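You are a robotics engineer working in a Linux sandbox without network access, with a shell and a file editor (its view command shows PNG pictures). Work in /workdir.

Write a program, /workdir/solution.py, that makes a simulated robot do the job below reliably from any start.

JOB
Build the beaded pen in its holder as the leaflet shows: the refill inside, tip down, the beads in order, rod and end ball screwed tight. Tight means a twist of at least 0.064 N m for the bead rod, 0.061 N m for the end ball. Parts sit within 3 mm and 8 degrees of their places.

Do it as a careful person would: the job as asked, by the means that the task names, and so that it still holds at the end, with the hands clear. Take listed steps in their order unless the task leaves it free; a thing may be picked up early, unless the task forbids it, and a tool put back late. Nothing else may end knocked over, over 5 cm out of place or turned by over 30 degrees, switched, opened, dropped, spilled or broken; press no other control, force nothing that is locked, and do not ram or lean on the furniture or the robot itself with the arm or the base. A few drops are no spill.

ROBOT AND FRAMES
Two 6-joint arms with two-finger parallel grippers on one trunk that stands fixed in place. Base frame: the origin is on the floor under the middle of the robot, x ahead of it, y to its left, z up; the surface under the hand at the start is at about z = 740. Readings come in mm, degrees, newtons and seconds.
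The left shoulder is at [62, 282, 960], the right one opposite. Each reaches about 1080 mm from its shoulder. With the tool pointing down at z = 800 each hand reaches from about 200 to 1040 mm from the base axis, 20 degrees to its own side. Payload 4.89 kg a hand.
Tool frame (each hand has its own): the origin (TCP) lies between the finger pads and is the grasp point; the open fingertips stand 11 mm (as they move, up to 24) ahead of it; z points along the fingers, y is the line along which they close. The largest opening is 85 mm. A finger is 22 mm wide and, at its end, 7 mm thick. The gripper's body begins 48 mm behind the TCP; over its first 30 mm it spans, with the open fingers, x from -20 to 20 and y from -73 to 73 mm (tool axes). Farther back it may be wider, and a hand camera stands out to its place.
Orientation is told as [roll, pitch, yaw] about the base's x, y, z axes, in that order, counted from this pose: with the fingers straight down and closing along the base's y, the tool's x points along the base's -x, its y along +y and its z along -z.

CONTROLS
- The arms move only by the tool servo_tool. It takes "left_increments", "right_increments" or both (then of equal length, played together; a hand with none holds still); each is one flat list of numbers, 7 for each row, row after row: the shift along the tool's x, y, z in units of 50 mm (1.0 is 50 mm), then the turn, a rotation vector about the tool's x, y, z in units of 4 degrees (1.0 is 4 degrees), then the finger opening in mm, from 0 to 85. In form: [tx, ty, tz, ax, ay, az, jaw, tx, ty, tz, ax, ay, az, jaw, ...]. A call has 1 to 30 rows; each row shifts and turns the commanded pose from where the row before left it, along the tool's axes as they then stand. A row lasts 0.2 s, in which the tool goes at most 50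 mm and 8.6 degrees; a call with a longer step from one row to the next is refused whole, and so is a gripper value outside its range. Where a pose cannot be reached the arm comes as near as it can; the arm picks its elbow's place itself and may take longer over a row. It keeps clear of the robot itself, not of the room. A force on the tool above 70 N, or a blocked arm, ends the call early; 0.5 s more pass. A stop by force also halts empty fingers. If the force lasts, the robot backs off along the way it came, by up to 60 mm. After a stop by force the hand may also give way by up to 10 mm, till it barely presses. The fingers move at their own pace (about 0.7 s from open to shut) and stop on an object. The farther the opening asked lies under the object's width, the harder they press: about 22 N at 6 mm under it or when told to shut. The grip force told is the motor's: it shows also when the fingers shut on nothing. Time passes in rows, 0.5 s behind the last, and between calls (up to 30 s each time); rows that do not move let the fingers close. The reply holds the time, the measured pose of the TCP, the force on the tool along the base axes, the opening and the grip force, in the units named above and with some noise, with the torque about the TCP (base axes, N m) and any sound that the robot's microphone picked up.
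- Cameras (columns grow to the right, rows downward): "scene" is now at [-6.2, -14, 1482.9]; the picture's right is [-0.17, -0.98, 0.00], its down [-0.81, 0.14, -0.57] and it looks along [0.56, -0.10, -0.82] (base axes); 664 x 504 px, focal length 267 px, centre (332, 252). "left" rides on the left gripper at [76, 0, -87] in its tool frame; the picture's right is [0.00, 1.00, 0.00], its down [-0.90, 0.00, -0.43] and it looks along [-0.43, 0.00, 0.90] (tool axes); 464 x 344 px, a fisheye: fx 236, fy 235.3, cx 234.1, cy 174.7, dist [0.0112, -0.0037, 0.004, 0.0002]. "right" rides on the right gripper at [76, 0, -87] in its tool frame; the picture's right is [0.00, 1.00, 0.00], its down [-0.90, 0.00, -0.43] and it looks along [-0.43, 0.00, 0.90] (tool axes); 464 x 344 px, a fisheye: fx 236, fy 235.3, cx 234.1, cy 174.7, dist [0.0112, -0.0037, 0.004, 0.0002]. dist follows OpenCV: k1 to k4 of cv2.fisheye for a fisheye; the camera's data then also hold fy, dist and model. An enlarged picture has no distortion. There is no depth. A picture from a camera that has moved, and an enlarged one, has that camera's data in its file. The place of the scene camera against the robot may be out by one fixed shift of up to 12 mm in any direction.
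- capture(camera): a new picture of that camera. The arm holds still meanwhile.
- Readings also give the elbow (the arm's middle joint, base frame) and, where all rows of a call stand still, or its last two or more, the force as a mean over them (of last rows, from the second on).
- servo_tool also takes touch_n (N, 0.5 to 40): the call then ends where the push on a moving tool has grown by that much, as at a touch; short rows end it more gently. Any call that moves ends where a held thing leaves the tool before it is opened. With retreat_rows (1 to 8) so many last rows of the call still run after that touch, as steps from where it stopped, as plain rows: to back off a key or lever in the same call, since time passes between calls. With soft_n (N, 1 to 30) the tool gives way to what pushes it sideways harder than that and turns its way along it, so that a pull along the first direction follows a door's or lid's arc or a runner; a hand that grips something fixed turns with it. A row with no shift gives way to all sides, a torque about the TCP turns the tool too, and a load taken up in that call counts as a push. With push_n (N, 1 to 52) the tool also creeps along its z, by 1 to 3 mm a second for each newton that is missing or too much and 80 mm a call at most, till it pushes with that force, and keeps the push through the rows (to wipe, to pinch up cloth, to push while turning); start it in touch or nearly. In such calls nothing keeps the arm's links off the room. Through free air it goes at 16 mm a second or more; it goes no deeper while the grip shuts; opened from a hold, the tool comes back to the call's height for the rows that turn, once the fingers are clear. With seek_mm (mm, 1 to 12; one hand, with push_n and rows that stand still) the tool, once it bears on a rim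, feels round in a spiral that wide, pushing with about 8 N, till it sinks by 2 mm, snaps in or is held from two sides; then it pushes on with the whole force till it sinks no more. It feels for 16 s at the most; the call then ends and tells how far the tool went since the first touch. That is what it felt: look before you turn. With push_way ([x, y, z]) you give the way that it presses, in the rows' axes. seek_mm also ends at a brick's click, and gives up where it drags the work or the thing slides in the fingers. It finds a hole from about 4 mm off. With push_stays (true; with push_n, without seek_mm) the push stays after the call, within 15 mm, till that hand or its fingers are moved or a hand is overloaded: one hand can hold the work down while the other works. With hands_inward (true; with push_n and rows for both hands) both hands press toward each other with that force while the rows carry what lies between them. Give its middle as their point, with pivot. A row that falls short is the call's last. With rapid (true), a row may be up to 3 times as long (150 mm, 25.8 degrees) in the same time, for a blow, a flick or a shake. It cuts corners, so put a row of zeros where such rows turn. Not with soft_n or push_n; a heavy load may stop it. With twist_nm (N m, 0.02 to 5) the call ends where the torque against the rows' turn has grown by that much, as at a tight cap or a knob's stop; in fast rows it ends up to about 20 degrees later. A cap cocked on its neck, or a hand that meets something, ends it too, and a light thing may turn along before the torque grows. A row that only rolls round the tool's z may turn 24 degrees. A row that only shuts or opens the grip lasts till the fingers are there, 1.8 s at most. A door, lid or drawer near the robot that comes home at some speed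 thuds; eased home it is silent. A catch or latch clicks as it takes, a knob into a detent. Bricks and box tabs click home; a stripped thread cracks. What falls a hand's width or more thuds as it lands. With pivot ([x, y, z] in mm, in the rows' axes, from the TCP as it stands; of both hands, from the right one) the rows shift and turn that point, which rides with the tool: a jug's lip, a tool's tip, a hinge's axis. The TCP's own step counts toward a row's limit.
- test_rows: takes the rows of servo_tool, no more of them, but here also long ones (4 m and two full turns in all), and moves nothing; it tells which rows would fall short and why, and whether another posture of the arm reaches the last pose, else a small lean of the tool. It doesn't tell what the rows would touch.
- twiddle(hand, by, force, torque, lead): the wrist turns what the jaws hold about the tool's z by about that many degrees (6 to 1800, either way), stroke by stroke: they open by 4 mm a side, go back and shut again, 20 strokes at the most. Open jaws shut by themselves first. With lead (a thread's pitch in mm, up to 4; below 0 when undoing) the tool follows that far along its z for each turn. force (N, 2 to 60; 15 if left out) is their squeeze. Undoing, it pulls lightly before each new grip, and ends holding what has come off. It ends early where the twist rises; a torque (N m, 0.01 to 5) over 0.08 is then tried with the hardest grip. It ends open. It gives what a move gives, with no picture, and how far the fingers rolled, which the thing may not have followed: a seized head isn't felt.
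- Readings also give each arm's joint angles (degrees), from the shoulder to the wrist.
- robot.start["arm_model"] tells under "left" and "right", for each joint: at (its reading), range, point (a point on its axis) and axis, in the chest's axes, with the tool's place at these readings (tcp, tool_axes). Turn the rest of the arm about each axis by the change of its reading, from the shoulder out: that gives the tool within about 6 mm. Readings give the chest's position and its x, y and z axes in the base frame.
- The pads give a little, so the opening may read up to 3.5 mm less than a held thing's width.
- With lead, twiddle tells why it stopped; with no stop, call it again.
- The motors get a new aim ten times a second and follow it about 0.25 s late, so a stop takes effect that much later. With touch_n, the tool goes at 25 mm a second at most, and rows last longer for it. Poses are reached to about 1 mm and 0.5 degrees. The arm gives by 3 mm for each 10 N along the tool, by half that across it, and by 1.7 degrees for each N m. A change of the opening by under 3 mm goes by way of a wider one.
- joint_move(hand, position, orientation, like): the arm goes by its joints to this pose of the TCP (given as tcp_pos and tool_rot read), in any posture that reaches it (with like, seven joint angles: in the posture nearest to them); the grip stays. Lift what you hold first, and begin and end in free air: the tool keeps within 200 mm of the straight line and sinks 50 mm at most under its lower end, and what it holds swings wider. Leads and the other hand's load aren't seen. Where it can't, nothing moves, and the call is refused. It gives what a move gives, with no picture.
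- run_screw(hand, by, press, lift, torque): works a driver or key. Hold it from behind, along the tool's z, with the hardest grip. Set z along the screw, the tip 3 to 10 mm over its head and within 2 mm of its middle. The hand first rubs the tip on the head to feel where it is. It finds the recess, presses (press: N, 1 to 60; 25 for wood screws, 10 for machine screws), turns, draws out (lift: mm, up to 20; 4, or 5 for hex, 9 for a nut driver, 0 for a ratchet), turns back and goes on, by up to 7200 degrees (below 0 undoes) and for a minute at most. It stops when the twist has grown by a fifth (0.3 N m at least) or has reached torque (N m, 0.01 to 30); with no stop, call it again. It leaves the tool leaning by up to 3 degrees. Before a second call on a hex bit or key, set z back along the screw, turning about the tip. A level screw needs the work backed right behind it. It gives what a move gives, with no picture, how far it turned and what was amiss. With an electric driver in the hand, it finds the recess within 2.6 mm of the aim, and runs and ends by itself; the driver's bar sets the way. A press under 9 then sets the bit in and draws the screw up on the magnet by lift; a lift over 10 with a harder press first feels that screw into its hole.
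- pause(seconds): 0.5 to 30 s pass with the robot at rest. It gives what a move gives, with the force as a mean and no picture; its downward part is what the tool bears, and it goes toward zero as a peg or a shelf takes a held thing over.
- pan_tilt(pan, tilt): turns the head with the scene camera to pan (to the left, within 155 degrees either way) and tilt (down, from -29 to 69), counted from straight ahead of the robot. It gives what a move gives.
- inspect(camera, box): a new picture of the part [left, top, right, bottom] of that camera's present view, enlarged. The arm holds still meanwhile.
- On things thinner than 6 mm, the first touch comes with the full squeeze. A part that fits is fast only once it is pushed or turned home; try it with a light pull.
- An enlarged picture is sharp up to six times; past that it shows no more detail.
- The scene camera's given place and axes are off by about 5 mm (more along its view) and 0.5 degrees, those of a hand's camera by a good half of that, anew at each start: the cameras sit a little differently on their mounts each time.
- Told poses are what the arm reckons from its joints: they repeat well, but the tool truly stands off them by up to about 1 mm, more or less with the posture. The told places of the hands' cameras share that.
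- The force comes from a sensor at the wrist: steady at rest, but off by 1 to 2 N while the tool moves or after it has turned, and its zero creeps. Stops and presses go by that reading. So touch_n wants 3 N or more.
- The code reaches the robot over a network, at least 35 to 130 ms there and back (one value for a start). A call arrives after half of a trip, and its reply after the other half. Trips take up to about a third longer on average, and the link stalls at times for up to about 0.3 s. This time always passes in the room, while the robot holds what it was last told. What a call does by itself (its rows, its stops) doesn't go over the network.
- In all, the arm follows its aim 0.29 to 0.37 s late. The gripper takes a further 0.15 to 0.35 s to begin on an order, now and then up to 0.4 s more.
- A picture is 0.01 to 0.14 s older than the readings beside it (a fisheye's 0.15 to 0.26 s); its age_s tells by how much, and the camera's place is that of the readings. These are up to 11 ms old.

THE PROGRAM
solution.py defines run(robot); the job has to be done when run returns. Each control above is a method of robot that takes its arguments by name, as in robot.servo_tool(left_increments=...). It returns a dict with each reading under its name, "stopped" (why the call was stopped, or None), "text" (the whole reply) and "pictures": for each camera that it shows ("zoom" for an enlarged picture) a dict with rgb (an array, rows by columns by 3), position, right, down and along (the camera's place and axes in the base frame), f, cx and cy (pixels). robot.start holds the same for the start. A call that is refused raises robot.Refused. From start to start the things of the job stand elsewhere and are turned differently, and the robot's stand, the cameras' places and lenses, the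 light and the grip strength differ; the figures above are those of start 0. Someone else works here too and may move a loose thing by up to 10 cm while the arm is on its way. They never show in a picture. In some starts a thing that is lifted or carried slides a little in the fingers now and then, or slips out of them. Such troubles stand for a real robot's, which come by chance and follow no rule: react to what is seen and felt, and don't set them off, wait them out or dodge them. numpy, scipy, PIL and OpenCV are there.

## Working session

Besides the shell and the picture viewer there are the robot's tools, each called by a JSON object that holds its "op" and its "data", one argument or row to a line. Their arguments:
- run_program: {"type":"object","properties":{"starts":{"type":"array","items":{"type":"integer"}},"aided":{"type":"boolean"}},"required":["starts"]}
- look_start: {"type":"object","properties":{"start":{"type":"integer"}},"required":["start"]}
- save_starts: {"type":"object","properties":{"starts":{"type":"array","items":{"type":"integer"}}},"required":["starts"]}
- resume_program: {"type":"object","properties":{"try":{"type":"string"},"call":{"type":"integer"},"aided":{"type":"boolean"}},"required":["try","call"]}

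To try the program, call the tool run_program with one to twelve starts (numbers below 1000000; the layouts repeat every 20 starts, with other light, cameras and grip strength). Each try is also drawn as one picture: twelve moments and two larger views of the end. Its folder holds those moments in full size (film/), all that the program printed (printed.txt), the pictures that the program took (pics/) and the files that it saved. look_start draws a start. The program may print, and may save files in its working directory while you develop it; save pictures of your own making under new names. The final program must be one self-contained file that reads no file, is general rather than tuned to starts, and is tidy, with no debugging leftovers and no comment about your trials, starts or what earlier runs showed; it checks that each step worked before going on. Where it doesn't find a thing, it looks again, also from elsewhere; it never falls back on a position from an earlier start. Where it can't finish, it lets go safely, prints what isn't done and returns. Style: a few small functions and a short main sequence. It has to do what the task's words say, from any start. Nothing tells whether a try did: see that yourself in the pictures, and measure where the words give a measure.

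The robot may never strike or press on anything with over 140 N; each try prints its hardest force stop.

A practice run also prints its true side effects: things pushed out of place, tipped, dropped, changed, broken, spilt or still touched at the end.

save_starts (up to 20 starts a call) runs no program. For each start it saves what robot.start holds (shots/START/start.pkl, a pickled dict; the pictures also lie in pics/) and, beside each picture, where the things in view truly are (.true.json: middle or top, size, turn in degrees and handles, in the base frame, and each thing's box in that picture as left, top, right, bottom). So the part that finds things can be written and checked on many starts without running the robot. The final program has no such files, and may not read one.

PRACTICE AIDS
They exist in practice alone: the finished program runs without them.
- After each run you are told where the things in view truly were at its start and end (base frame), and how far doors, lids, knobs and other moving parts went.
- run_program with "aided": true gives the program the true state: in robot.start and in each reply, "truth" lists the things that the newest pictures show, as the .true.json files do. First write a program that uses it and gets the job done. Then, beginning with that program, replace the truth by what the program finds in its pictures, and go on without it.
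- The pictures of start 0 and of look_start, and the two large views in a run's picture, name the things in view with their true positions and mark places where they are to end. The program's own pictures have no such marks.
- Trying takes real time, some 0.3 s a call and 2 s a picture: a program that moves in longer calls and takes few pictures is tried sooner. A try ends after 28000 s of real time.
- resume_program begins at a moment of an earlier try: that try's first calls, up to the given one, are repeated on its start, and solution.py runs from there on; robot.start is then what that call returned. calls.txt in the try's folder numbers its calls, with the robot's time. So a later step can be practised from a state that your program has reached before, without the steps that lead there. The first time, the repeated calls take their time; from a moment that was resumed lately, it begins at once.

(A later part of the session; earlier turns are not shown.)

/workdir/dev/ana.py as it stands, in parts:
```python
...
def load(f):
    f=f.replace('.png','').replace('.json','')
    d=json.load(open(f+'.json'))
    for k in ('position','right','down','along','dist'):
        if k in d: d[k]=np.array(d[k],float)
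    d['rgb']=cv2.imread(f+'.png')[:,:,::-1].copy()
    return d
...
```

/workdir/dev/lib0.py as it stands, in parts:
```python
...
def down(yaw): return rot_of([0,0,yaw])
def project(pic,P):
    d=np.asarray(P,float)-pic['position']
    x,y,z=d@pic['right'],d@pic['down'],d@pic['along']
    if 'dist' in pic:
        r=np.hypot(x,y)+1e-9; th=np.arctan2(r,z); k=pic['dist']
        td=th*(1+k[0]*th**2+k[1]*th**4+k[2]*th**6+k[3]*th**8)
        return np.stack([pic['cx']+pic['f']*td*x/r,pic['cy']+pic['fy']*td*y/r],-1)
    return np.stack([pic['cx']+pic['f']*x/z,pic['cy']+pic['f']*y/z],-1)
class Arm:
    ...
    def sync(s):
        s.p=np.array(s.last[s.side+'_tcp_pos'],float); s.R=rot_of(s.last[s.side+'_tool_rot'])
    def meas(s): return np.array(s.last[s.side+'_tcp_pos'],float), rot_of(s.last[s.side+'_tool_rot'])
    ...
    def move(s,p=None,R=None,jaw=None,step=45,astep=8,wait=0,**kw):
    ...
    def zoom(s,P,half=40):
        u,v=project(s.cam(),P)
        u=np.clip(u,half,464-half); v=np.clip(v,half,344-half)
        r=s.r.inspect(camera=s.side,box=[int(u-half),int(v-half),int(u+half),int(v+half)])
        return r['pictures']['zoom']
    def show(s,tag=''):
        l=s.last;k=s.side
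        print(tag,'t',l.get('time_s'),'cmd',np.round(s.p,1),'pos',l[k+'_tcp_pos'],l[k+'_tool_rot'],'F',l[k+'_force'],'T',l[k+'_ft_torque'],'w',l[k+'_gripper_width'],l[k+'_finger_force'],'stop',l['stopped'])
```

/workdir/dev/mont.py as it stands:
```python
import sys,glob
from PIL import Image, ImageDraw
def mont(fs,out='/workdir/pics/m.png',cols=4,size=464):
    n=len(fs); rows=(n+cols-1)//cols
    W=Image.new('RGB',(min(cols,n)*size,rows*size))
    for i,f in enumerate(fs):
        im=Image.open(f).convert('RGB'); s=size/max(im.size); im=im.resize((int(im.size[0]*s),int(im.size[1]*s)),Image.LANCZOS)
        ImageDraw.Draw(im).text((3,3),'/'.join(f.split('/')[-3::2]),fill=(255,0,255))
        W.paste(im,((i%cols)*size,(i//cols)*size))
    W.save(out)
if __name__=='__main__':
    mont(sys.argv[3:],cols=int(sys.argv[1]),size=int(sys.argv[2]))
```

{"op": "run_program", "data": {
  "starts": [0],
  "aided": true
}}

```text
start 0: the program ran to its end; ended at 48 s after 46 calls; force stops 0; side effects: none; picture: runs/007_start0/film.png
truly, at the start (base frame, mm): pen barrel middle [405.0, 130.0, 785.0], turned -55.0 degrees; ink refill middle [432.0, 93.0, 785.0], turned -55.0 degrees; pink bead middle [567.0, -33.0, 747.0], turned 28.0 degrees; gold spacer middle [557.0, -190.0, 757.0], turned -26.0 degrees; dotted bead middle [579.0, 131.0, 748.0], turned 146.0 degrees; gold spacer middle [664.0, -185.0, 757.0], turned -26.0 degrees; yellow bead middle [742.0, -17.0, 747.0], turned -17.0 degrees; bead rod middle [458.0, 54.0, 790.0], turned -55.0 degrees; end ball middle [600.0, -210.0, 760.0], turned -26.0 degrees; purple bead middle [642.0, -230.0, 761.0], turned -26.0 degrees; green bead middle [579.0, -145.0, 761.0], turned -26.0 degrees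; beaded pen leaflet middle [794.0, 142.0, 873.0], turned -48.0 degrees; bead board middle [621.0, -165.0, 749.0], turned -26.0 degrees; green tape middle [823.0, -372.0, 749.0], turned -155.0 degrees; pen parts rack middle [431.0, 93.0, 758.0], turned -55.0 degrees; eraser middle [876.0, -319.0, 748.0], turned -37.0 degrees
truly, at the end (base frame, mm): pen barrel middle [600.0, 6.0, 787.0], turned -45.0 degrees; ink refill middle [432.0, 93.0, 785.0], turned -55.0 degrees; pink bead middle [567.0, -33.0, 747.0], turned 28.0 degrees; gold spacer middle [557.0, -190.0, 757.0], turned -26.0 degrees; dotted bead middle [579.0, 131.0, 748.0], turned 146.0 degrees; gold spacer middle [664.0, -185.0, 757.0], turned -26.0 degrees; yellow bead middle [742.0, -17.0, 747.0], turned -17.0 degrees; bead rod middle [458.0, 54.0, 790.0], turned -55.0 degrees; end ball middle [600.0, -210.0, 760.0], turned -26.0 degrees; green bead middle [579.0, -145.0, 761.0], turned -26.0 degrees; bead board middle [621.0, -165.0, 749.0], turned -26.0 degrees; pen parts rack middle [431.0, 93.0, 758.0], turned -55.0 degrees; purple bead middle [642.0, -230.0, 761.0], turned -26.0 degrees; beaded pen leaflet middle [794.0, 142.0, 873.0], turned -48.0 degrees; eraser middle [876.0, -319.0, 748.0], turned -37.0 degrees
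 0.2 stop None
grip t 28.8 cmd [405. 130. 822.] pos [405.2, 130.5, 821.8] [0.1, -0.1, 34.8] F [1.6, 1.6, -1.3] T [-0.25, 0.19, -0.03] w 12.9 21.9 stop None
above t 33.4 cmd [600.1   6.1 873. ] pos [600.3, 6.5, 873.0] [0.1, 0.0, 44.8] F [2.3, 1.8, -2.1] T [-0.25, 0.31, -0.05] w 12.9 22.1 stop None
in t 34.6 cmd [600.1   6.1 863. ] pos [600.1, 6.5, 863.1] [0.1, -0.1, 44.8] F [-0.4, -0.3, 0.3] T [0.04, -0.05, 0.0] w 12.9 21.8 stop None
in t 35.7 cmd [600.1   6.1 853. ] pos [600.3, 6.6, 853.3] [0.1, 0.0, 44.8] F [0.4, 0.2, -0.4] T [-0.04, 0.04, 0.0] w 12.9 21.6 stop None
in t 36.8 cmd [600.1   6.1 843. ] pos [600.5, 6.8, 843.2] [0.1, -0.1, 44.8] F [-0.3, 0.4, 0.5] T [-0.04, -0.15, -0.01] w 12.9 22.2 stop None
in t 38.0 cmd [600.1   6.1 833. ] pos [600.7, 6.8, 833.9] [0.1, -0.1, 44.8] F [0.3, 0.0, 0.0] T [0.01, 0.03, 0.01] w 12.9 22.2 stop None
in t 39.4 cmd [600.7   6.8 824. ] pos [600.7, 6.8, 824.0] [0.1, 0.0, 44.8] F [0.5, -0.7, 0.9] T [0.11, 0.04, 0.01] w 12.9 21.8 stop stopped in row 1 (right hand): the force on the tool changed by as much as was asked; the commanded pose now lies on the row's line, as far along as the tool got
time_s: 39.4
left_tcp_pos: [479.9, 399.9, 1119.6]
left_tool_rot: [0.0, 0.0, 0.0]
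left_force: [0.5, 0.4, -0.1]
left_ft_torque: [-0.08, 0.07, 0.0]
left_gripper_width: 85.1
left_finger_force: 0.0
left_joint angles: [-15.9, -12.7, 0.0, 104.6, 91.9, 90.0, -15.9]
left_elbow: [-28.0, 387.9, 1374.9]
right_tcp_pos: [600.7, 6.8, 824.0]
right_tool_rot: [0.1, 0.0, 44.8]
right_force: [0.5, -0.7, 0.9]
right_ft_torque: [0.11, 0.04, 0.01]
right_gripper_width: 12.9
right_finger_force: 21.8
right_joint angles: [27.0, 37.5, 0.0, 88.6, 126.1, 89.8, -17.8]
right_elbow: [287.9, -296.0, 1297.1]
right joints allow a turn about the tool's z of: [190.0, -150.0]
chest position: [0.0, 0.1, 959.9]
chest axes: [[1.0, 0.0, 0.0], [0.0, 1.0, 0.0], [0.0, 0.0, 1.0]]
head pan, tilt: [-10.0, 55.1]
stopped in row 1 (right hand): the force on the tool changed by as much as was asked; the commanded pose now lies on the row's line, as far along as the tool got
rel t 41.4 cmd [600.7   6.8 824. ] pos [600.7, 6.8, 824.0] [0.1, 0.0, 44.8] F [-0.1, -0.3, 0.3] T [0.04, -0.01, 0.0] w 40.3 0.1 stop None
[{'name': 'pen barrel', 'centre': [600.0, 6.0, 787.0], 'size': [13.0, 15.0, 79.0], 'yaw': -45.0, 'tilt': 0, 'foot_top_z': [748.0, 827.0]}]
side t 47.7 cmd [577.5 -16.5 876.8] pos [576.9, -16.6, 876.4] [-0.2, -34.9, 45.3] F [2.1, 0.2, 1.7] T [-0.11, 0.34, 0.07] w 85.1 0.1 stop None
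```

```bash
cd /workdir; python3 dev/mont.py 5 400 $(ls runs/007_start0/pics/*zoom.png | grep -v 000_)
```

```text
(no output)
```

View /workdir/pics/m.png

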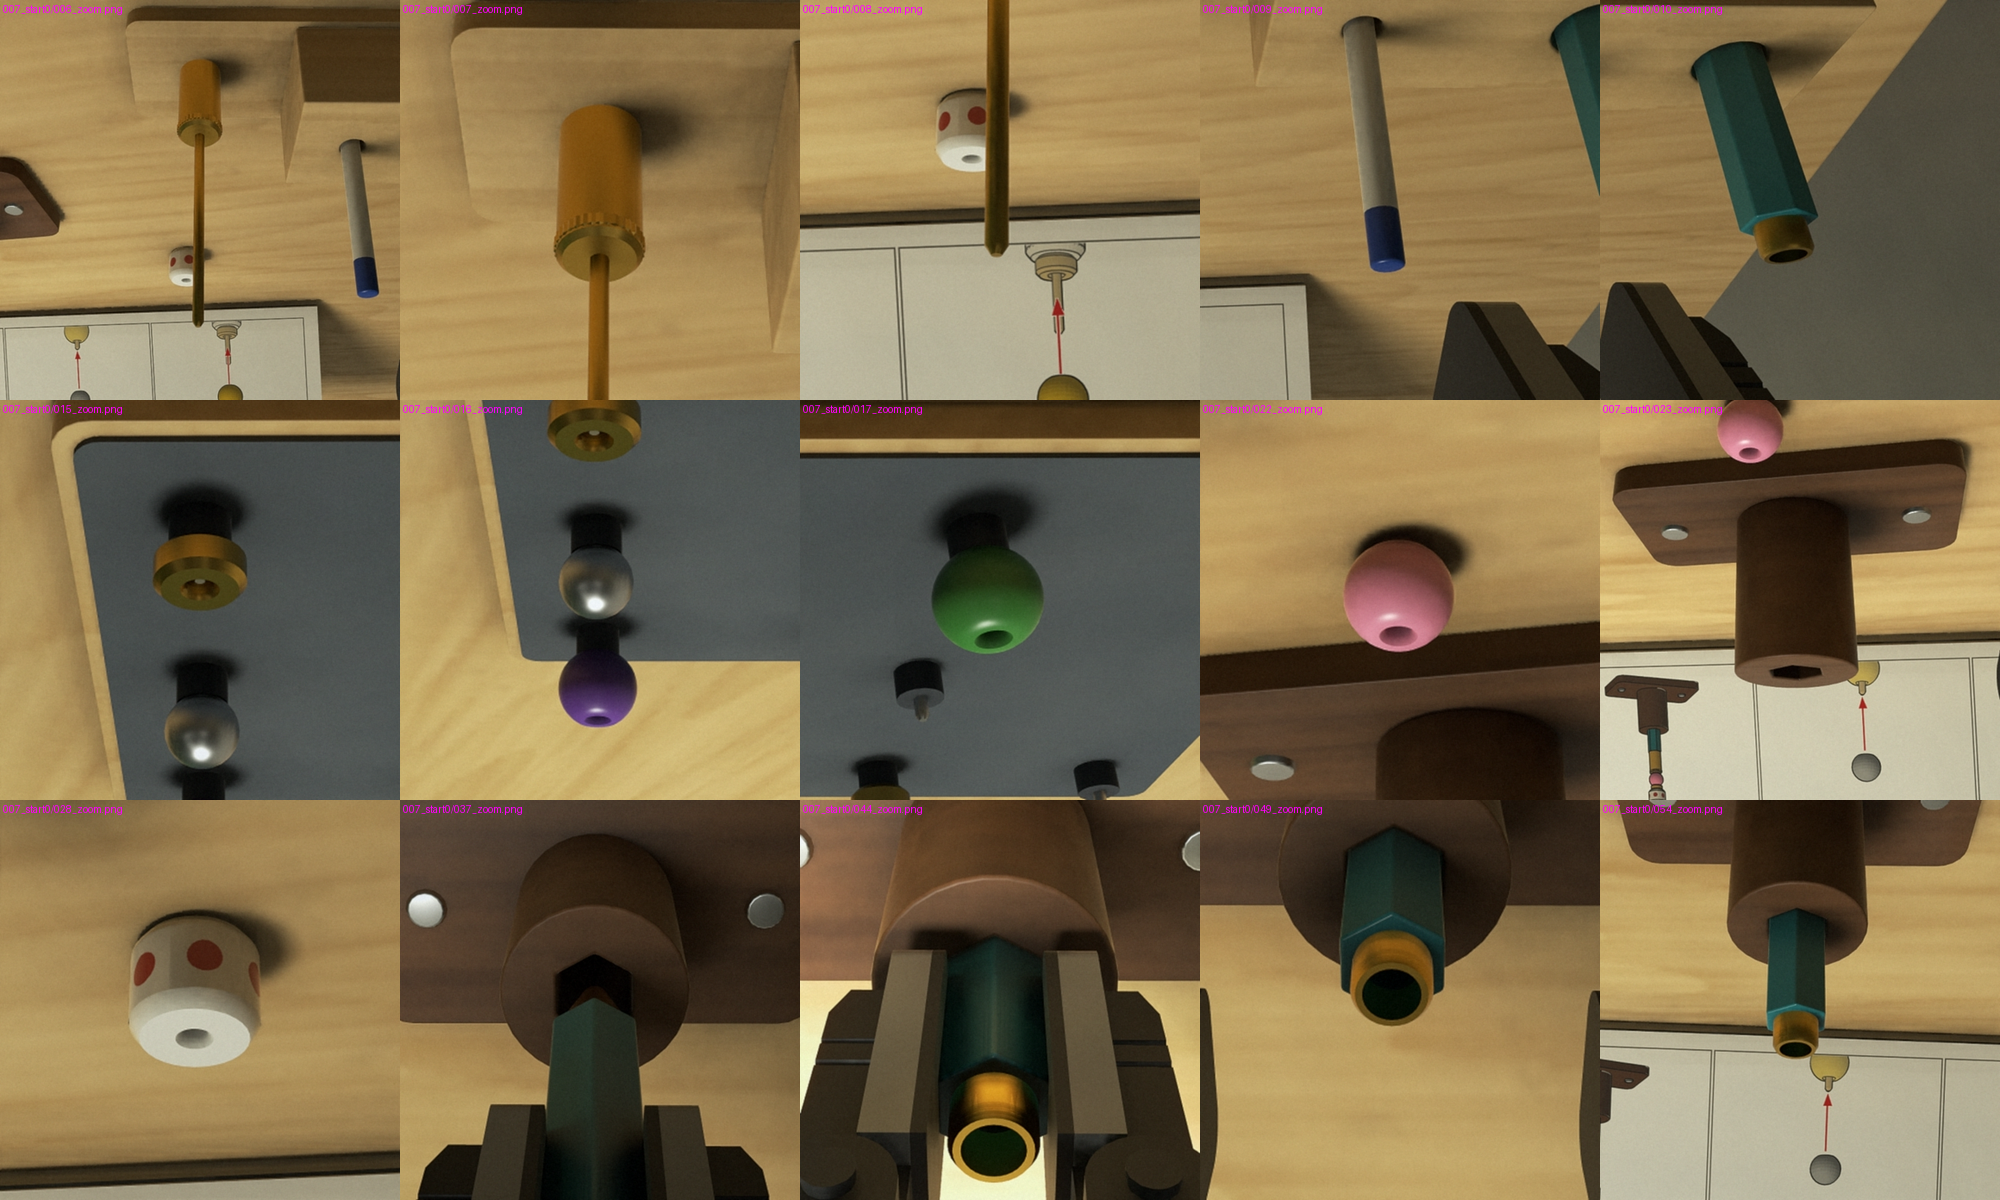

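```bash
cd /workdir
cat > dev/rect.py <<'E'
from dev.ana import *
from scipy.spatial.transform import Rotation as Rot
from PIL import Image,ImageDraw
CAL=np.array([-2.207,.189,-.43,.00283,.00251,-.00733])
CR=np.array([[0,-.9018,-.4321],[1,0,0],[0,-.4321,.9018]])
def cal(p):
    A=np.array([p['right'],p['down'],p['along']]).T; Rt=A@CR.T
    q=dict(p); q['position']=p['position']+Rt@CAL[:3]; A=A@Rot.from_rotvec(CAL[3:]).as_matrix()
    q['right'],q['down'],q['along']=A.T; return q
def proj(p,P):
    d=P-p['position'];z=d@p['along'];return np.stack([p['cx']+p['f']*(d@p['right'])/z,p['cy']+p['f']*(d@p['down'])/z],-1)
def rect(f,xy,z0,z1,w=12,s=14):
    p=cal(load(f)); d=np.r_[xy,0]-p['position']; d[2]=0; d/=np.linalg.norm(d); l=np.array([d[1],-d[0],0])
    a,z=np.meshgrid(np.arange(-w,w,1/s),np.arange(z1,z0,-1/s))
    P=np.r_[xy,0]+a[...,None]*l+z[...,None]*np.array([0,0,1]);uv=proj(p,P).astype(np.float32)
    im=cv2.remap(p['rgb'],uv[...,0],uv[...,1],cv2.INTER_CUBIC); im=np.clip((im/255.)**.7*255,0,255).astype(np.uint8)
    im=Image.fromarray(im);D=ImageDraw.Draw(im)
    for zz in range(int(z0),int(z1)+1):
        y=(z1-zz)*s; D.line([0,y,12 if zz%5==0 else 5,y],fill=(0,0,255))
        if zz%5==0: D.text((14,y-5),str(zz),fill=(0,0,255))
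    for aa in range(-w,w+1): D.line([(aa+w)*s,0,(aa+w)*s,12 if aa%5==0 else 5],fill=(0,0,255))
    return im
if __name__=='__main__':
    r='runs/007_start0/pics/'
    L=[rect(r+'007_zoom',(458,54),740,790),rect(r+'008_zoom',(458,54),795,845),rect(r+'009_zoom',(432,93),785,835),rect(r+'010_zoom',(405,130),785,835),rect(r+'054_zoom',(600.1,6.07),785,835),rect(r+'015_zoom',(557,-190),743,768),rect(r+'016_zoom',(600,-210),745,770),rect(r+'022_zoom',(567,-33),735,760),rect(r+'028_zoom',(579,131),737,762)]
    W=Image.new('RGB',(336*5,700+350))
    for i,im in enumerate(L): W.paste(im,((i%5)*336,(i//5)*700))
    W.save('pics/m.png')
E
python3 -m dev.rect
```

```text
(no output)
```

View /workdir/pics/m.png

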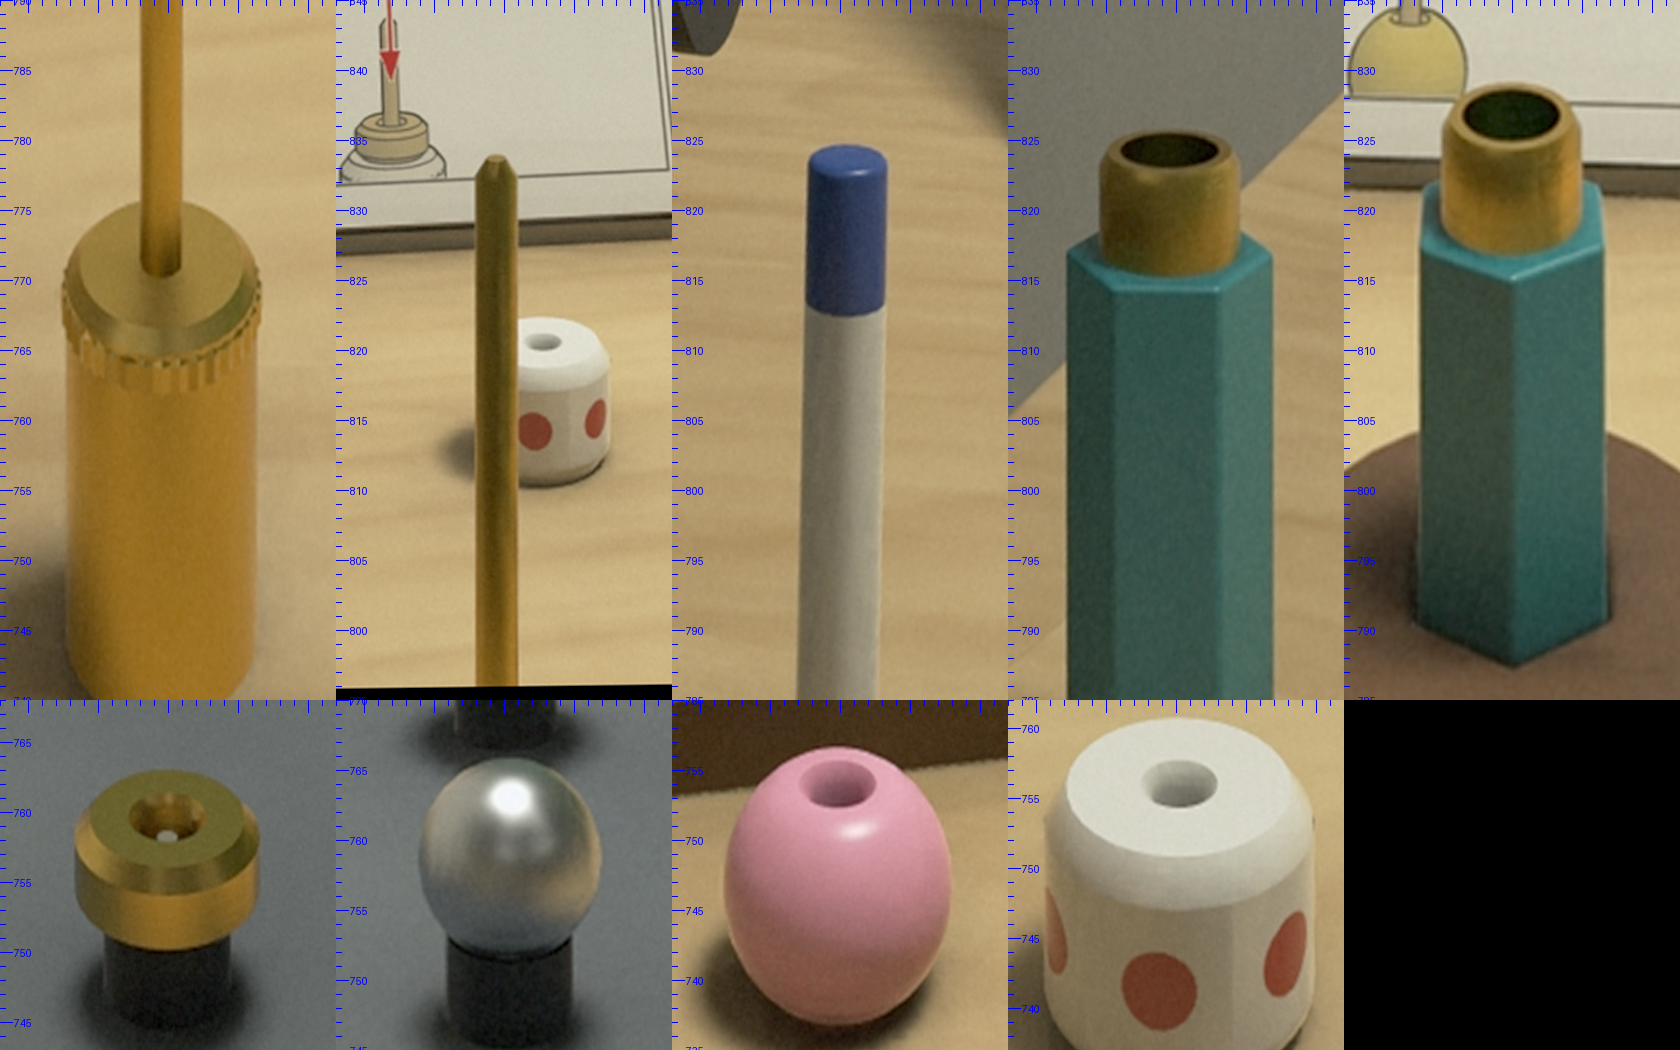

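```bash
cd /workdir; tail -3 runs/007_start0/calls.txt; cat > dev/e5.py <<'E'
def tilted(yaw,pitch=0,roll=0):
    return down(yaw)@Rot.from_euler('yx',[pitch,roll],degrees=True).as_matrix()
def settle(R,p,M,n=3):
    p=np.array(p,float)
    R.move(p,M,wait=0)
    for i in range(n):
        e=np.linalg.norm(R.meas()[0]-p); print('   err',np.round(R.meas()[0]-p,2),R.last['right_tool_rot'])
        if e<.15: break
        R.sync(); R.move(p,M)
    R.p,R.R=p,M
def tr(r,n): print([t for t in r.get('truth',[]) if n in t['name']])
def run(robot):
    R=Arm(robot,'right')
    H=np.array([600.1,6.07,793.7])
    R.move([*R.p[:2],930]); R.move([480,-80,930],down(0))
    for w in (0,16,24,40):
        R.move([480,-80,775],jaw=w,wait=2); r=R.move([480,-80,750],touch_n=4); R.show('table %d'%w)
    R.move([480,-80,900]); R.move([432,93,900],down(35),jaw=30)
    settle(R,[432.3,93,835],down(35)); R.move(jaw=0,wait=2); R.show('grip')
    R.move([432,93,925]); R.move([H[0],H[1],925],down(45)); settle(R,[H[0],H[1],920],down(45))
    R.zoom(H+[0,0,55],50)
    r=R.move([H[0],H[1],853],touch_n=4); R.show('in'); R.zoom(H+[0,0,35],38)
    R.move(jaw=30,wait=2); R.move([H[0],H[1],880],wait=1); R.zoom(H+[0,0,35],38); tr(robot.capture(camera='right'),'refill')
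    R.move([H[0],H[1],900]); R.move([458,54,900],down(35),jaw=30)
    settle(R,[458.3,53.7,870],down(35)); R.move([458.3,53.7,788.5],touch_n=4); R.show('at rod'); settle(R,[458.3,53.7,788.5],down(35))
    R.move(jaw=0,wait=2); R.show('grip'); R.zoom([458,54,775],50)
    R.move([458.3,53.7,900]); R.move([H[0],H[1],900],down(45)); settle(R,[H[0],H[1],885],down(45))
    R.zoom(H+[0,0,50],50); R.zoom(R.p,60)
    r=R.move([H[0],H[1],855],touch_n=4); R.show('on neck'); R.zoom(H+[0,0,35],38);tr(robot.capture(camera='right'),'rod')
E
cat dev/lib0.py dev/e5.py > solution.py
```

```text
44 46.2 s servo_tool
45 47.7 s servo_tool
46 47.7 s inspect
```

{"op": "resume_program", "data": {
  "try": "runs/007_start0",
  "call": 45,
  "aided": true
}}

```text
start 0: the program ran to its end; ended at 108 s after 55 calls; force stops 0; side effects: pen rod is still touched; picture: runs/008_start0/film.png
truly, at the start (base frame, mm): pen barrel middle [405.0, 130.0, 785.0], turned -55.0 degrees; ink refill middle [432.0, 93.0, 785.0], turned -55.0 degrees; pink bead middle [567.0, -33.0, 747.0], turned 28.0 degrees; gold spacer middle [557.0, -190.0, 757.0], turned -26.0 degrees; dotted bead middle [579.0, 131.0, 748.0], turned 146.0 degrees; gold spacer middle [664.0, -185.0, 757.0], turned -26.0 degrees; yellow bead middle [742.0, -17.0, 747.0], turned -17.0 degrees; bead rod middle [458.0, 54.0, 790.0], turned -55.0 degrees; end ball middle [600.0, -210.0, 760.0], turned -26.0 degrees; purple bead middle [642.0, -230.0, 761.0], turned -26.0 degrees; green bead middle [579.0, -145.0, 761.0], turned -26.0 degrees; beaded pen leaflet middle [794.0, 142.0, 873.0], turned -48.0 degrees; bead board middle [621.0, -165.0, 749.0], turned -26.0 degrees; green tape middle [823.0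, -372.0, 749.0], turned -155.0 degrees; pen parts rack middle [431.0, 93.0, 758.0], turned -55.0 degrees; eraser middle [876.0, -319.0, 748.0], turned -37.0 degrees
truly, at the end (base frame, mm): pen barrel middle [600.0, 6.0, 787.0], turned -45.0 degrees; ink refill middle [670.0, 61.0, 743.0], turned 63.0 degrees; pink bead middle [567.0, -33.0, 747.0], turned 28.0 degrees; gold spacer middle [557.0, -190.0, 757.0], turned -26.0 degrees; dotted bead middle [579.0, 131.0, 748.0], turned 146.0 degrees; gold spacer middle [664.0, -185.0, 757.0], turned -26.0 degrees; yellow bead middle [742.0, -17.0, 747.0], turned -17.0 degrees; bead rod middle [601.0, 5.0, 867.0], turned -45.0 degrees; end ball middle [600.0, -210.0, 760.0], turned -26.0 degrees; green bead middle [579.0, -145.0, 761.0], turned -26.0 degrees; bead board middle [621.0, -165.0, 749.0], turned -26.0 degrees; beaded pen leaflet middle [794.0, 142.0, 873.0], turned -48.0 degrees; pen parts rack middle [431.0, 93.0, 758.0], turned -55.0 degrees; purple bead middle [642.0, -230.0, 761.0], turned -26.0 degrees; eraser middle [876.0, -319.0, 748.0], turned -37.0 degrees; notepad middle [929.0, -266.0, 748.0], turned -49.0 degrees
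64.4] pos [480.4, -80.2, 764.4] [0.0, 0.1, 0.0] F [-0.4, -0.3, 2.3] T [0.04, -0.02, 0.01] w 24.1 0.1 stop stopped in row 1 (right hand): the force on the tool changed by as much as was asked; the commanded pose now lies on the row's line, as far along as the tool got
table 40 t 62.9 cmd [480.1 -80.1 763. ] pos [480.1, -80.1, 763.0] [0.0, 0.1, 0.0] F [-0.1, -0.2, 1.1] T [0.03, -0.04, 0.03] w 39.9 0.0 stop stopped in row 1 (right hand): the force on the tool changed by as much as was asked; the commanded pose now lies on the row's line, as far along as the tool got
   err [-0.3  0.1 -0.1] [0.0, -0.3, 34.9]
   err [-0.2 -0.1 -0.2] [0.0, -0.3, 34.9]
   err [-0.1 -0.1 -0.1] [0.0, 0.4, 34.9]
grip t 71.9 cmd [432.3  93.  835. ] pos [432.6, 92.7, 835.2] [0.0, -0.1, 35.2] F [1.3, 1.0, -1.3] T [-0.13, 0.16, -0.04] w 5.6 20.4 stop None
   err [0.4  0.93 0.3 ] [0.0, -0.1, 45.4]
   err [ 0.2  -0.07  0.2 ] [0.0, -0.1, 44.9]
   err [0.2  0.03 0.2 ] [0.0, -0.2, 44.9]
in t 79.9 cmd [599.8   5.6 916.3] pos [599.8, 5.6, 916.3] [0.2, 0.5, 44.9] F [-0.4, 0.6, 1.1] T [0.02, -0.04, 0.0] w 5.6 20.1 stop stopped in row 1 (right hand): the force on the tool changed by as much as was asked; the commanded pose now lies on the row's line, as far along as the tool got
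[{'name': 'ink refill', 'centre': [670.0, 61.0, 743.0], 'size': [6.0, 6.0, 78.0], 'yaw': 63.0, 'tilt': 90, 'foot_top_z': [740.0, 746.0]}]
   err [-0.3  0.1 -0.5] [0.0, -0.3, 35.1]
   err [ 0.6  0.1 -0.7] [-0.3, 0.0, 35.2]
   err [-0.4  0.2  0.5] [0.3, 0.0, 34.7]
at rod t 93.3 cmd [458.3  53.7 788.5] pos [458.6, 53.0, 787.7] [-0.1, 0.2, 35.1] F [0.6, -0.6, 0.5] T [0.08, 0.09, 0.01] w 30.0 0.2 stop None
   err [ 0.3 -0.7 -0.8] [-0.1, 0.2, 35.1]
   err [0.5 0.5 0.4] [-0.1, 0.2, 35.1]
   err [-1.  -0.4  0.6] [-0.1, -0.5, 35.1]
grip t 99.0 cmd [458.3  53.7 788.5] pos [458.9, 54.1, 788.6] [0.2, 0.2, 34.8] F [-0.1, -0.3, 0.3] T [0.06, -0.02, 0.0] w 13.9 22.1 stop None
   err [ 1.   -0.47 -0.5 ] [0.2, 0.3, 44.7]
   err [-0.3  -0.17 -1.  ] [-0.3, 0.0, 45.2]
   err [-0.3  -0.07  0.1 ] [0.3, -0.1, 44.8]
on neck t 107.5 cmd [601.1   6.2 865.7] pos [601.1, 6.2, 865.7] [0.2, -0.2, 44.8] F [0.3, 0.1, 0.9] T [0.05, -0.04, 0.0] w 13.9 21.4 stop stopped in row 1 (right hand): the force on the tool changed by as much as was asked; the commanded pose now lies on the row's line, as far along as the tool got
[{'name': 'bead rod', 'centre': [601.0, 5.0, 867.0], 'size': [14.0, 14.0, 88.0], 'yaw': -45.0, 'tilt': 1, 'foot_top_z': [823.0, 911.0]}]
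```

```bash
cd /workdir; head -5 runs/008_start0/printed.txt | cut -c1-160; python3 dev/mont.py 4 400 $(ls runs/008_start0/pics/*zoom.png | tail -7)
```

```text
table 0 t 54.5 cmd [479.8 -79.8 764.4] pos [479.8, -79.8, 764.4] [0.0, 0.1, 0.0] F [-0.3, 0.9, 0.9] T [-0.12, -0.02, -0.01] w 0.0 17.6 stop stopped in row 1 (ri
table 16 t 57.3 cmd [479.9 -79.9 764.7] pos [479.9, -79.9, 764.7] [0.0, 0.1, 0.0] F [0.3, 0.1, 1.0] T [0.0, 0.03, 0.02] w 15.8 0.0 stop stopped in row 1 (right 
table 24 t 60.0 cmd [480.4 -80.2 764.4] pos [480.4, -80.2, 764.4] [0.0, 0.1, 0.0] F [-0.4, -0.3, 2.3] T [0.04, -0.02, 0.01] w 24.1 0.1 stop stopped in row 1 (ri
table 40 t 62.9 cmd [480.1 -80.1 763. ] pos [480.1, -80.1, 763.0] [0.0, 0.1, 0.0] F [-0.1, -0.2, 1.1] T [0.03, -0.04, 0.03] w 39.9 0.0 stop stopped in row 1 (ri
   err [-0.3  0.1 -0.1] [0.0, -0.3, 34.9]
```

View /workdir/pics/m.png

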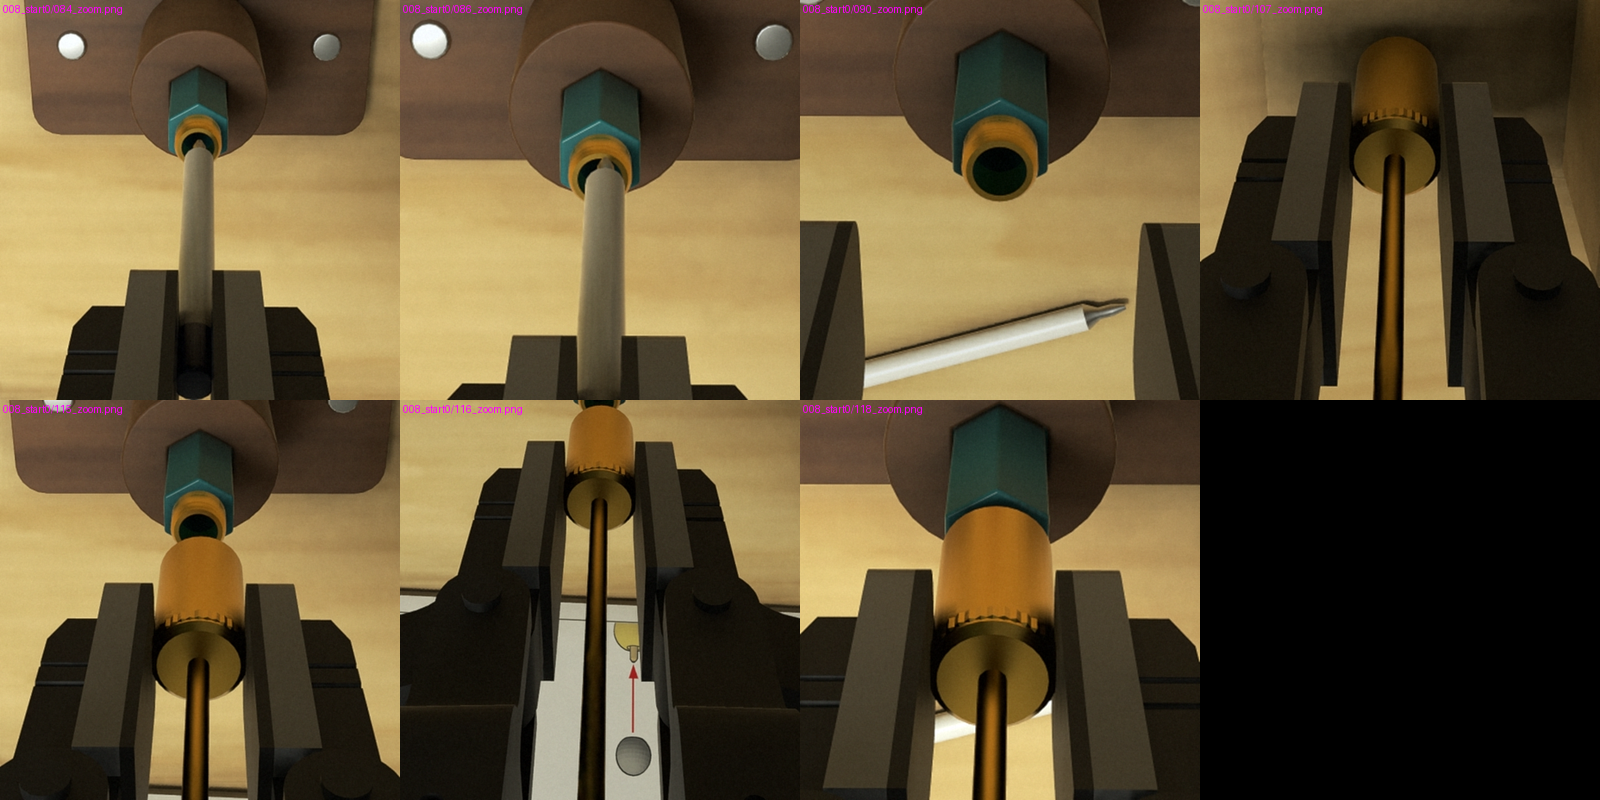

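```bash
cd /workdir
cat > dev/e6.py <<'E'
def run(robot):
    R=Arm(robot,'right')
    def P(tag,r,ref): print(tag,r.get('time_s'),np.round(np.array(r['right_tcp_pos'])-ref,2),r['right_tool_rot'])
    ref=np.array([520,-100,900.]); R.move(ref,down(0)); P('move',R.last,ref)
    for i in range(3): P('pause',robot.pause(seconds=.5),ref)
    for i in range(3): P('zero',robot.servo_tool(right_increments=[0]*6+[85]),ref)
    for i in range(6):
        ref=ref+[.3,0,0]; R.move(ref); P('x+.3',R.last,ref)
    P('pause',robot.pause(seconds=1),ref)
    for i in range(4):
        ref=ref+[0,0,-2]; R.move(ref); P('z-2',R.last,ref)
    for i in range(4):
        ref=ref+[0,0,-2]; R.move(ref,touch_n=4); P('z-2 touch',R.last,ref)
    for i in range(4):
        ref=ref+[0,0,-10]; R.move(ref,step=1); P('z-10 slow',R.last,ref)
    for i in range(4):
        ref=ref+[0,.05,0]; R.move(ref); P('y+.05',R.last,ref)
    for i in range(3):
        ref=ref+[0,20,0]; R.move(ref,wait=4); P('y+20 wait',R.last,ref)
E
cat dev/lib0.py dev/e6.py > solution.py
```

```text
(no output)
```

{"op": "run_program", "data": {
  "starts": [13],
  "aided": true
}}

```text
start 13: the program ran to its end; ended at 41 s after 33 calls; force stops 0; side effects: none; picture: runs/009_start13/film.png
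truly, at the start (base frame, mm): pen barrel middle [444.0, -39.0, 785.0], turned -61.0 degrees; ink refill middle [467.0, -79.0, 785.0], turned -61.0 degrees; pink bead middle [348.0, -449.0, 747.0], turned 90.0 degrees; gold spacer middle [398.0, -433.0, 757.0], turned -81.0 degrees; dotted bead middle [560.0, -355.0, 748.0], turned 141.0 degrees; gold spacer middle [463.0, -517.0, 757.0], turned -81.0 degrees; yellow bead middle [343.0, -370.0, 747.0], turned -16.0 degrees; bead rod middle [489.0, -120.0, 790.0], turned -61.0 degrees; end ball middle [406.0, -479.0, 760.0], turned -81.0 degrees; purple bead middle [413.0, -525.0, 761.0], turned -81.0 degrees; green tape middle [369.0, -695.0, 749.0], turned 160.0 degrees; eraser middle [444.0, -695.0, 748.0], turned -82.0 degrees; notepad middle [519.0, -695.0, 748.0], turned -94.0 degrees; bead board middle [455.0, -471.0, 749.0], turned -81.0 degrees; green bead middle [447.0, -425.0, 761.0], turned -81.0 degrees; club box left side middle [443.0, -786.0, 741.0], turned to 0.0 degrees (shut 90.0, open 0.0)
truly, at the end (base frame, mm): pen barrel middle [444.0, -39.0, 785.0], turned -61.0 degrees; ink refill middle [467.0, -79.0, 785.0], turned -61.0 degrees; pink bead middle [348.0, -449.0, 747.0], turned 90.0 degrees; gold spacer middle [398.0, -433.0, 757.0], turned -81.0 degrees; dotted bead middle [560.0, -355.0, 748.0], turned 141.0 degrees; gold spacer middle [463.0, -517.0, 757.0], turned -81.0 degrees; yellow bead middle [343.0, -370.0, 747.0], turned -16.0 degrees; bead rod middle [489.0, -120.0, 790.0], turned -61.0 degrees; end ball middle [406.0, -479.0, 760.0], turned -81.0 degrees; pen parts rack middle [466.0, -79.0, 758.0], turned -61.0 degrees; beaded pen leaflet middle [771.0, -252.0, 873.0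], turned -81.0 degrees; green bead middle [447.0, -425.0, 761.0], turned -81.0 degrees; bead board middle [455.0, -471.0, 749.0], turned -81.0 degrees; purple bead middle [413.0, -525.0, 761.0], turned -81.0 degrees
truly, parts that move: club box left side turns from 90 (shut) to 0 (open) degrees: 0 at the start, 0 to 0 on the way, 0 at the end
move 3.1 [-12.9 -58.1  17.4] [-0.2, 0.0, 0.1]
pause 4.2 [-12.7 -58.5  17. ] [0.0, 0.0, 0.1]
pause 5.3 [-12.7 -58.5  17. ] [0.0, 0.0, 0.1]
pause 6.3 [-12.7 -58.5  17. ] [0.0, 0.0, 0.1]
zero 7.2 [-12.7 -58.5  17. ] [0.0, 0.0, 0.1]
zero 8.2 [-12.7 -58.5  17. ] [0.0, 0.0, 0.1]
zero 9.1 [-12.7 -58.5  17. ] [0.0, 0.0, 0.1]
x+.3 10.0 [-13.  -58.5  17. ] [0.0, 0.0, 0.1]
x+.3 11.0 [-13.3 -58.5  17. ] [0.0, 0.0, 0.1]
x+.3 11.9 [-12.5 -58.4  17. ] [-0.1, 0.0, 0.1]
x+.3 12.8 [-12.9 -58.4  17.1] [0.0, 0.0, 0.1]
x+.3 13.8 [-13.1 -58.4  17. ] [-0.1, 0.0, 0.1]
x+.3 14.7 [-12.6 -58.9  17.1] [0.0, 0.0, 0.1]
pause 16.2 [-12.5 -59.   17.1] [0.0, 0.0, 0.1]
z-2 17.2 [-12.4 -59.   17.2] [-0.1, 0.0, 0.1]
z-2 18.1 [-12.5 -58.9  17. ] [0.0, 0.0, 0.1]
z-2 19.0 [-12.5 -58.9  17. ] [0.0, 0.0, 0.1]
z-2 19.9 [-12.6 -58.8  16.7] [0.0, 0.0, 0.1]
z-2 touch 20.9 [-12.5 -58.9  16.9] [-0.1, 0.0, 0.1]
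z-2 touch 21.8 [-12.8 -58.7  16.7] [-0.1, 0.0, 0.1]
z-2 touch 22.7 [-12.6 -58.7  17. ] [-0.1, 0.0, 0.1]
z-2 touch 23.7 [-12.7 -59.   16.9] [0.0, 0.0, 0.1]
z-10 slow 26.4 [-12.5 -58.9  17.6] [0.0, 0.0, 0.1]
z-10 slow 29.1 [-12.8 -58.5  17. ] [-0.1, 0.0, 0.1]
z-10 slow 31.9 [-12.8 -58.6  16.8] [-0.1, 0.0, 0.1]
z-10 slow 34.6 [-12.4 -58.6  17. ] [-0.1, 0.0, 0.1]
y+.05 35.5 [-12.4  -58.65  17.  ] [0.0, 0.0, 0.1]
y+.05 36.5 [-12.3 -58.7  17. ] [0.0, 0.0, 0.1]
y+.05 37.4 [-12.3  -58.75  17.  ] [0.0, 0.0, 0.1]
y+.05 38.3 [-12.3 -58.8  17. ] [0.0, 0.0, 0.1]
y+20 wait 39.2 [-12.7 -72.2  16.8] [-0.1, 0.0, 0.1]
y+20 wait 40.2 [-12.6 -92.2  17. ] [0.0, 0.0, 0.1]
y+20 wait 41.1 [ -12.6 -112.2   16.9] [0.0, 0.0, 0.1]
```

```bash
cd /workdir
python3 - <<'E'
import json,pickle,numpy as np,sys
sys.path.insert(0,'dev')
from lib0 import project
for s in range(20):
    T={}
    for c in ['scene','left','right']:
        for t in json.load(open(f'shots/{s}/pics/000_{c}.true.json'))['things']:
            if any(w in t['name'] for w in ['bead','barrel','spacer','ball']) and 'leaf' not in t['name']: T[(t['name'],tuple(t['centre']))]=t
    d=pickle.load(open(f'shots/{s}/start.pkl','rb'));p=d['pictures']['scene']
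    uv=project(p,[k[1] for k in T])-[p['cx'],p['cy']];print(s,p['f'],p['rgb'].shape,d['pictures']['right']['f'],d['pictures']['right']['rgb'].shape,uv.min(0).round(),uv.max(0).round(), (np.array(d['right_tcp_pos'])-d['pictures']['right']['position']).round(1))
E
cat > dev/e7.py <<'E'
def run(robot):
    L=Arm(robot,'left'); R=Arm(robot,'right')
    L.move([L.p[0],L.p[1],1150]); L.move([380,520,1200]); R.move([R.p[0],R.p[1],1150]); R.move([380,-560,1200])
    for du in (-1,1):
        for dv in (-1,1):
            u,v=332+du*85,252+dv*63
            robot.inspect(camera='scene',box=[u-95,v-72,u+95,v+72])
    p=robot.start['pictures']['scene']; c=p['position']+p['along']*(740-p['position'][2])/p['along'][2]
    R.move([c[0],c[1],1080],down(0)@Rot.from_euler('y',20,degrees=True).as_matrix(),wait=1)
    robot.capture(camera='right')
    for u in (140,330): robot.inspect(camera='right',box=[u-105,30,u+105,240])
E
cat dev/lib0.py dev/e7.py > solution.py
```

```text
0 267.0 (504, 664, 3) 236.0 (344, 464, 3) [-72. -48.] [27. 30.] [ 77.    0.5 -86. ]
1 261.1 (504, 664, 3) 236.0 (344, 464, 3) [-66. -36.] [45. 27.] [ 75.5  -0.2 -86.3]
2 287.9 (504, 664, 3) 236.0 (344, 464, 3) [-53. -25.] [58. 26.] [ 76.9   0.3 -86.4]
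3 256.6 (504, 664, 3) 236.0 (344, 464, 3) [-53. -47.] [ 9. 36.] [ 76.5   0.6 -86.1]
4 273.6 (504, 664, 3) 236.0 (344, 464, 3) [-59. -33.] [79. 34.] [ 76.3  -0.1 -86.1]
5 258.0 (504, 664, 3) 236.0 (344, 464, 3) [-58. -27.] [43. 21.] [ 76.   -0.4 -86.3]
6 275.6 (504, 664, 3) 236.0 (344, 464, 3) [-116.  -76.] [48. -1.] [ 76.4   1.  -86.3]
7 287.6 (504, 664, 3) 236.0 (344, 464, 3) [-59. -13.] [67. 11.] [ 77.1  -0.1 -86.2]
8 253.1 (504, 664, 3) 236.0 (344, 464, 3) [-27. -49.] [33. 40.] [ 76.7   0.9 -86.2]
9 295.5 (504, 664, 3) 236.0 (344, 464, 3) [-39. -33.] [69. 24.] [ 76.1   0.5 -86.3]
10 283.2 (504, 664, 3) 236.0 (344, 464, 3) [-43. -41.] [28. 39.] [ 77.    0.  -86.2]
11 324.7 (504, 664, 3) 236.0 (344, 464, 3) [-78. -34.] [52. 35.] [ 76.1  -0.5 -86.1]
12 334.5 (504, 664, 3) 236.0 (344, 464, 3) [-55. -44.] [49. 38.] [ 76.5  -0.9 -85.9]
13 259.3 (504, 664, 3) 236.0 (344, 464, 3) [-86. -26.] [43. 37.] [ 76.9  -0.6 -86.2]
14 323.9 (504, 664, 3) 236.0 (344, 464, 3) [-30. -54.] [60. 48.] [ 76.7   0.4 -85.9]
15 304.4 (504, 664, 3) 236.0 (344, 464, 3) [-62. -43.] [77. 39.] [ 76.7  -0.3 -86.5]
16 298.7 (504, 664, 3) 236.0 (344, 464, 3) [-40. -27.] [55. 29.] [ 75.7   0.2 -86.2]
17 307.4 (504, 664, 3) 236.0 (344, 464, 3) [-50. -67.] [40. 59.] [ 75.6   0.5 -86.4]
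18 325.3 (504, 664, 3) 236.0 (344, 464, 3) [-37. -35.] [96. 21.] [ 75.7   0.3 -86. ]
19 290.7 (504, 664, 3) 236.0 (344, 464, 3) [-58. -45.] [33. 42.] [ 75.7  -0.1 -85.9]
```

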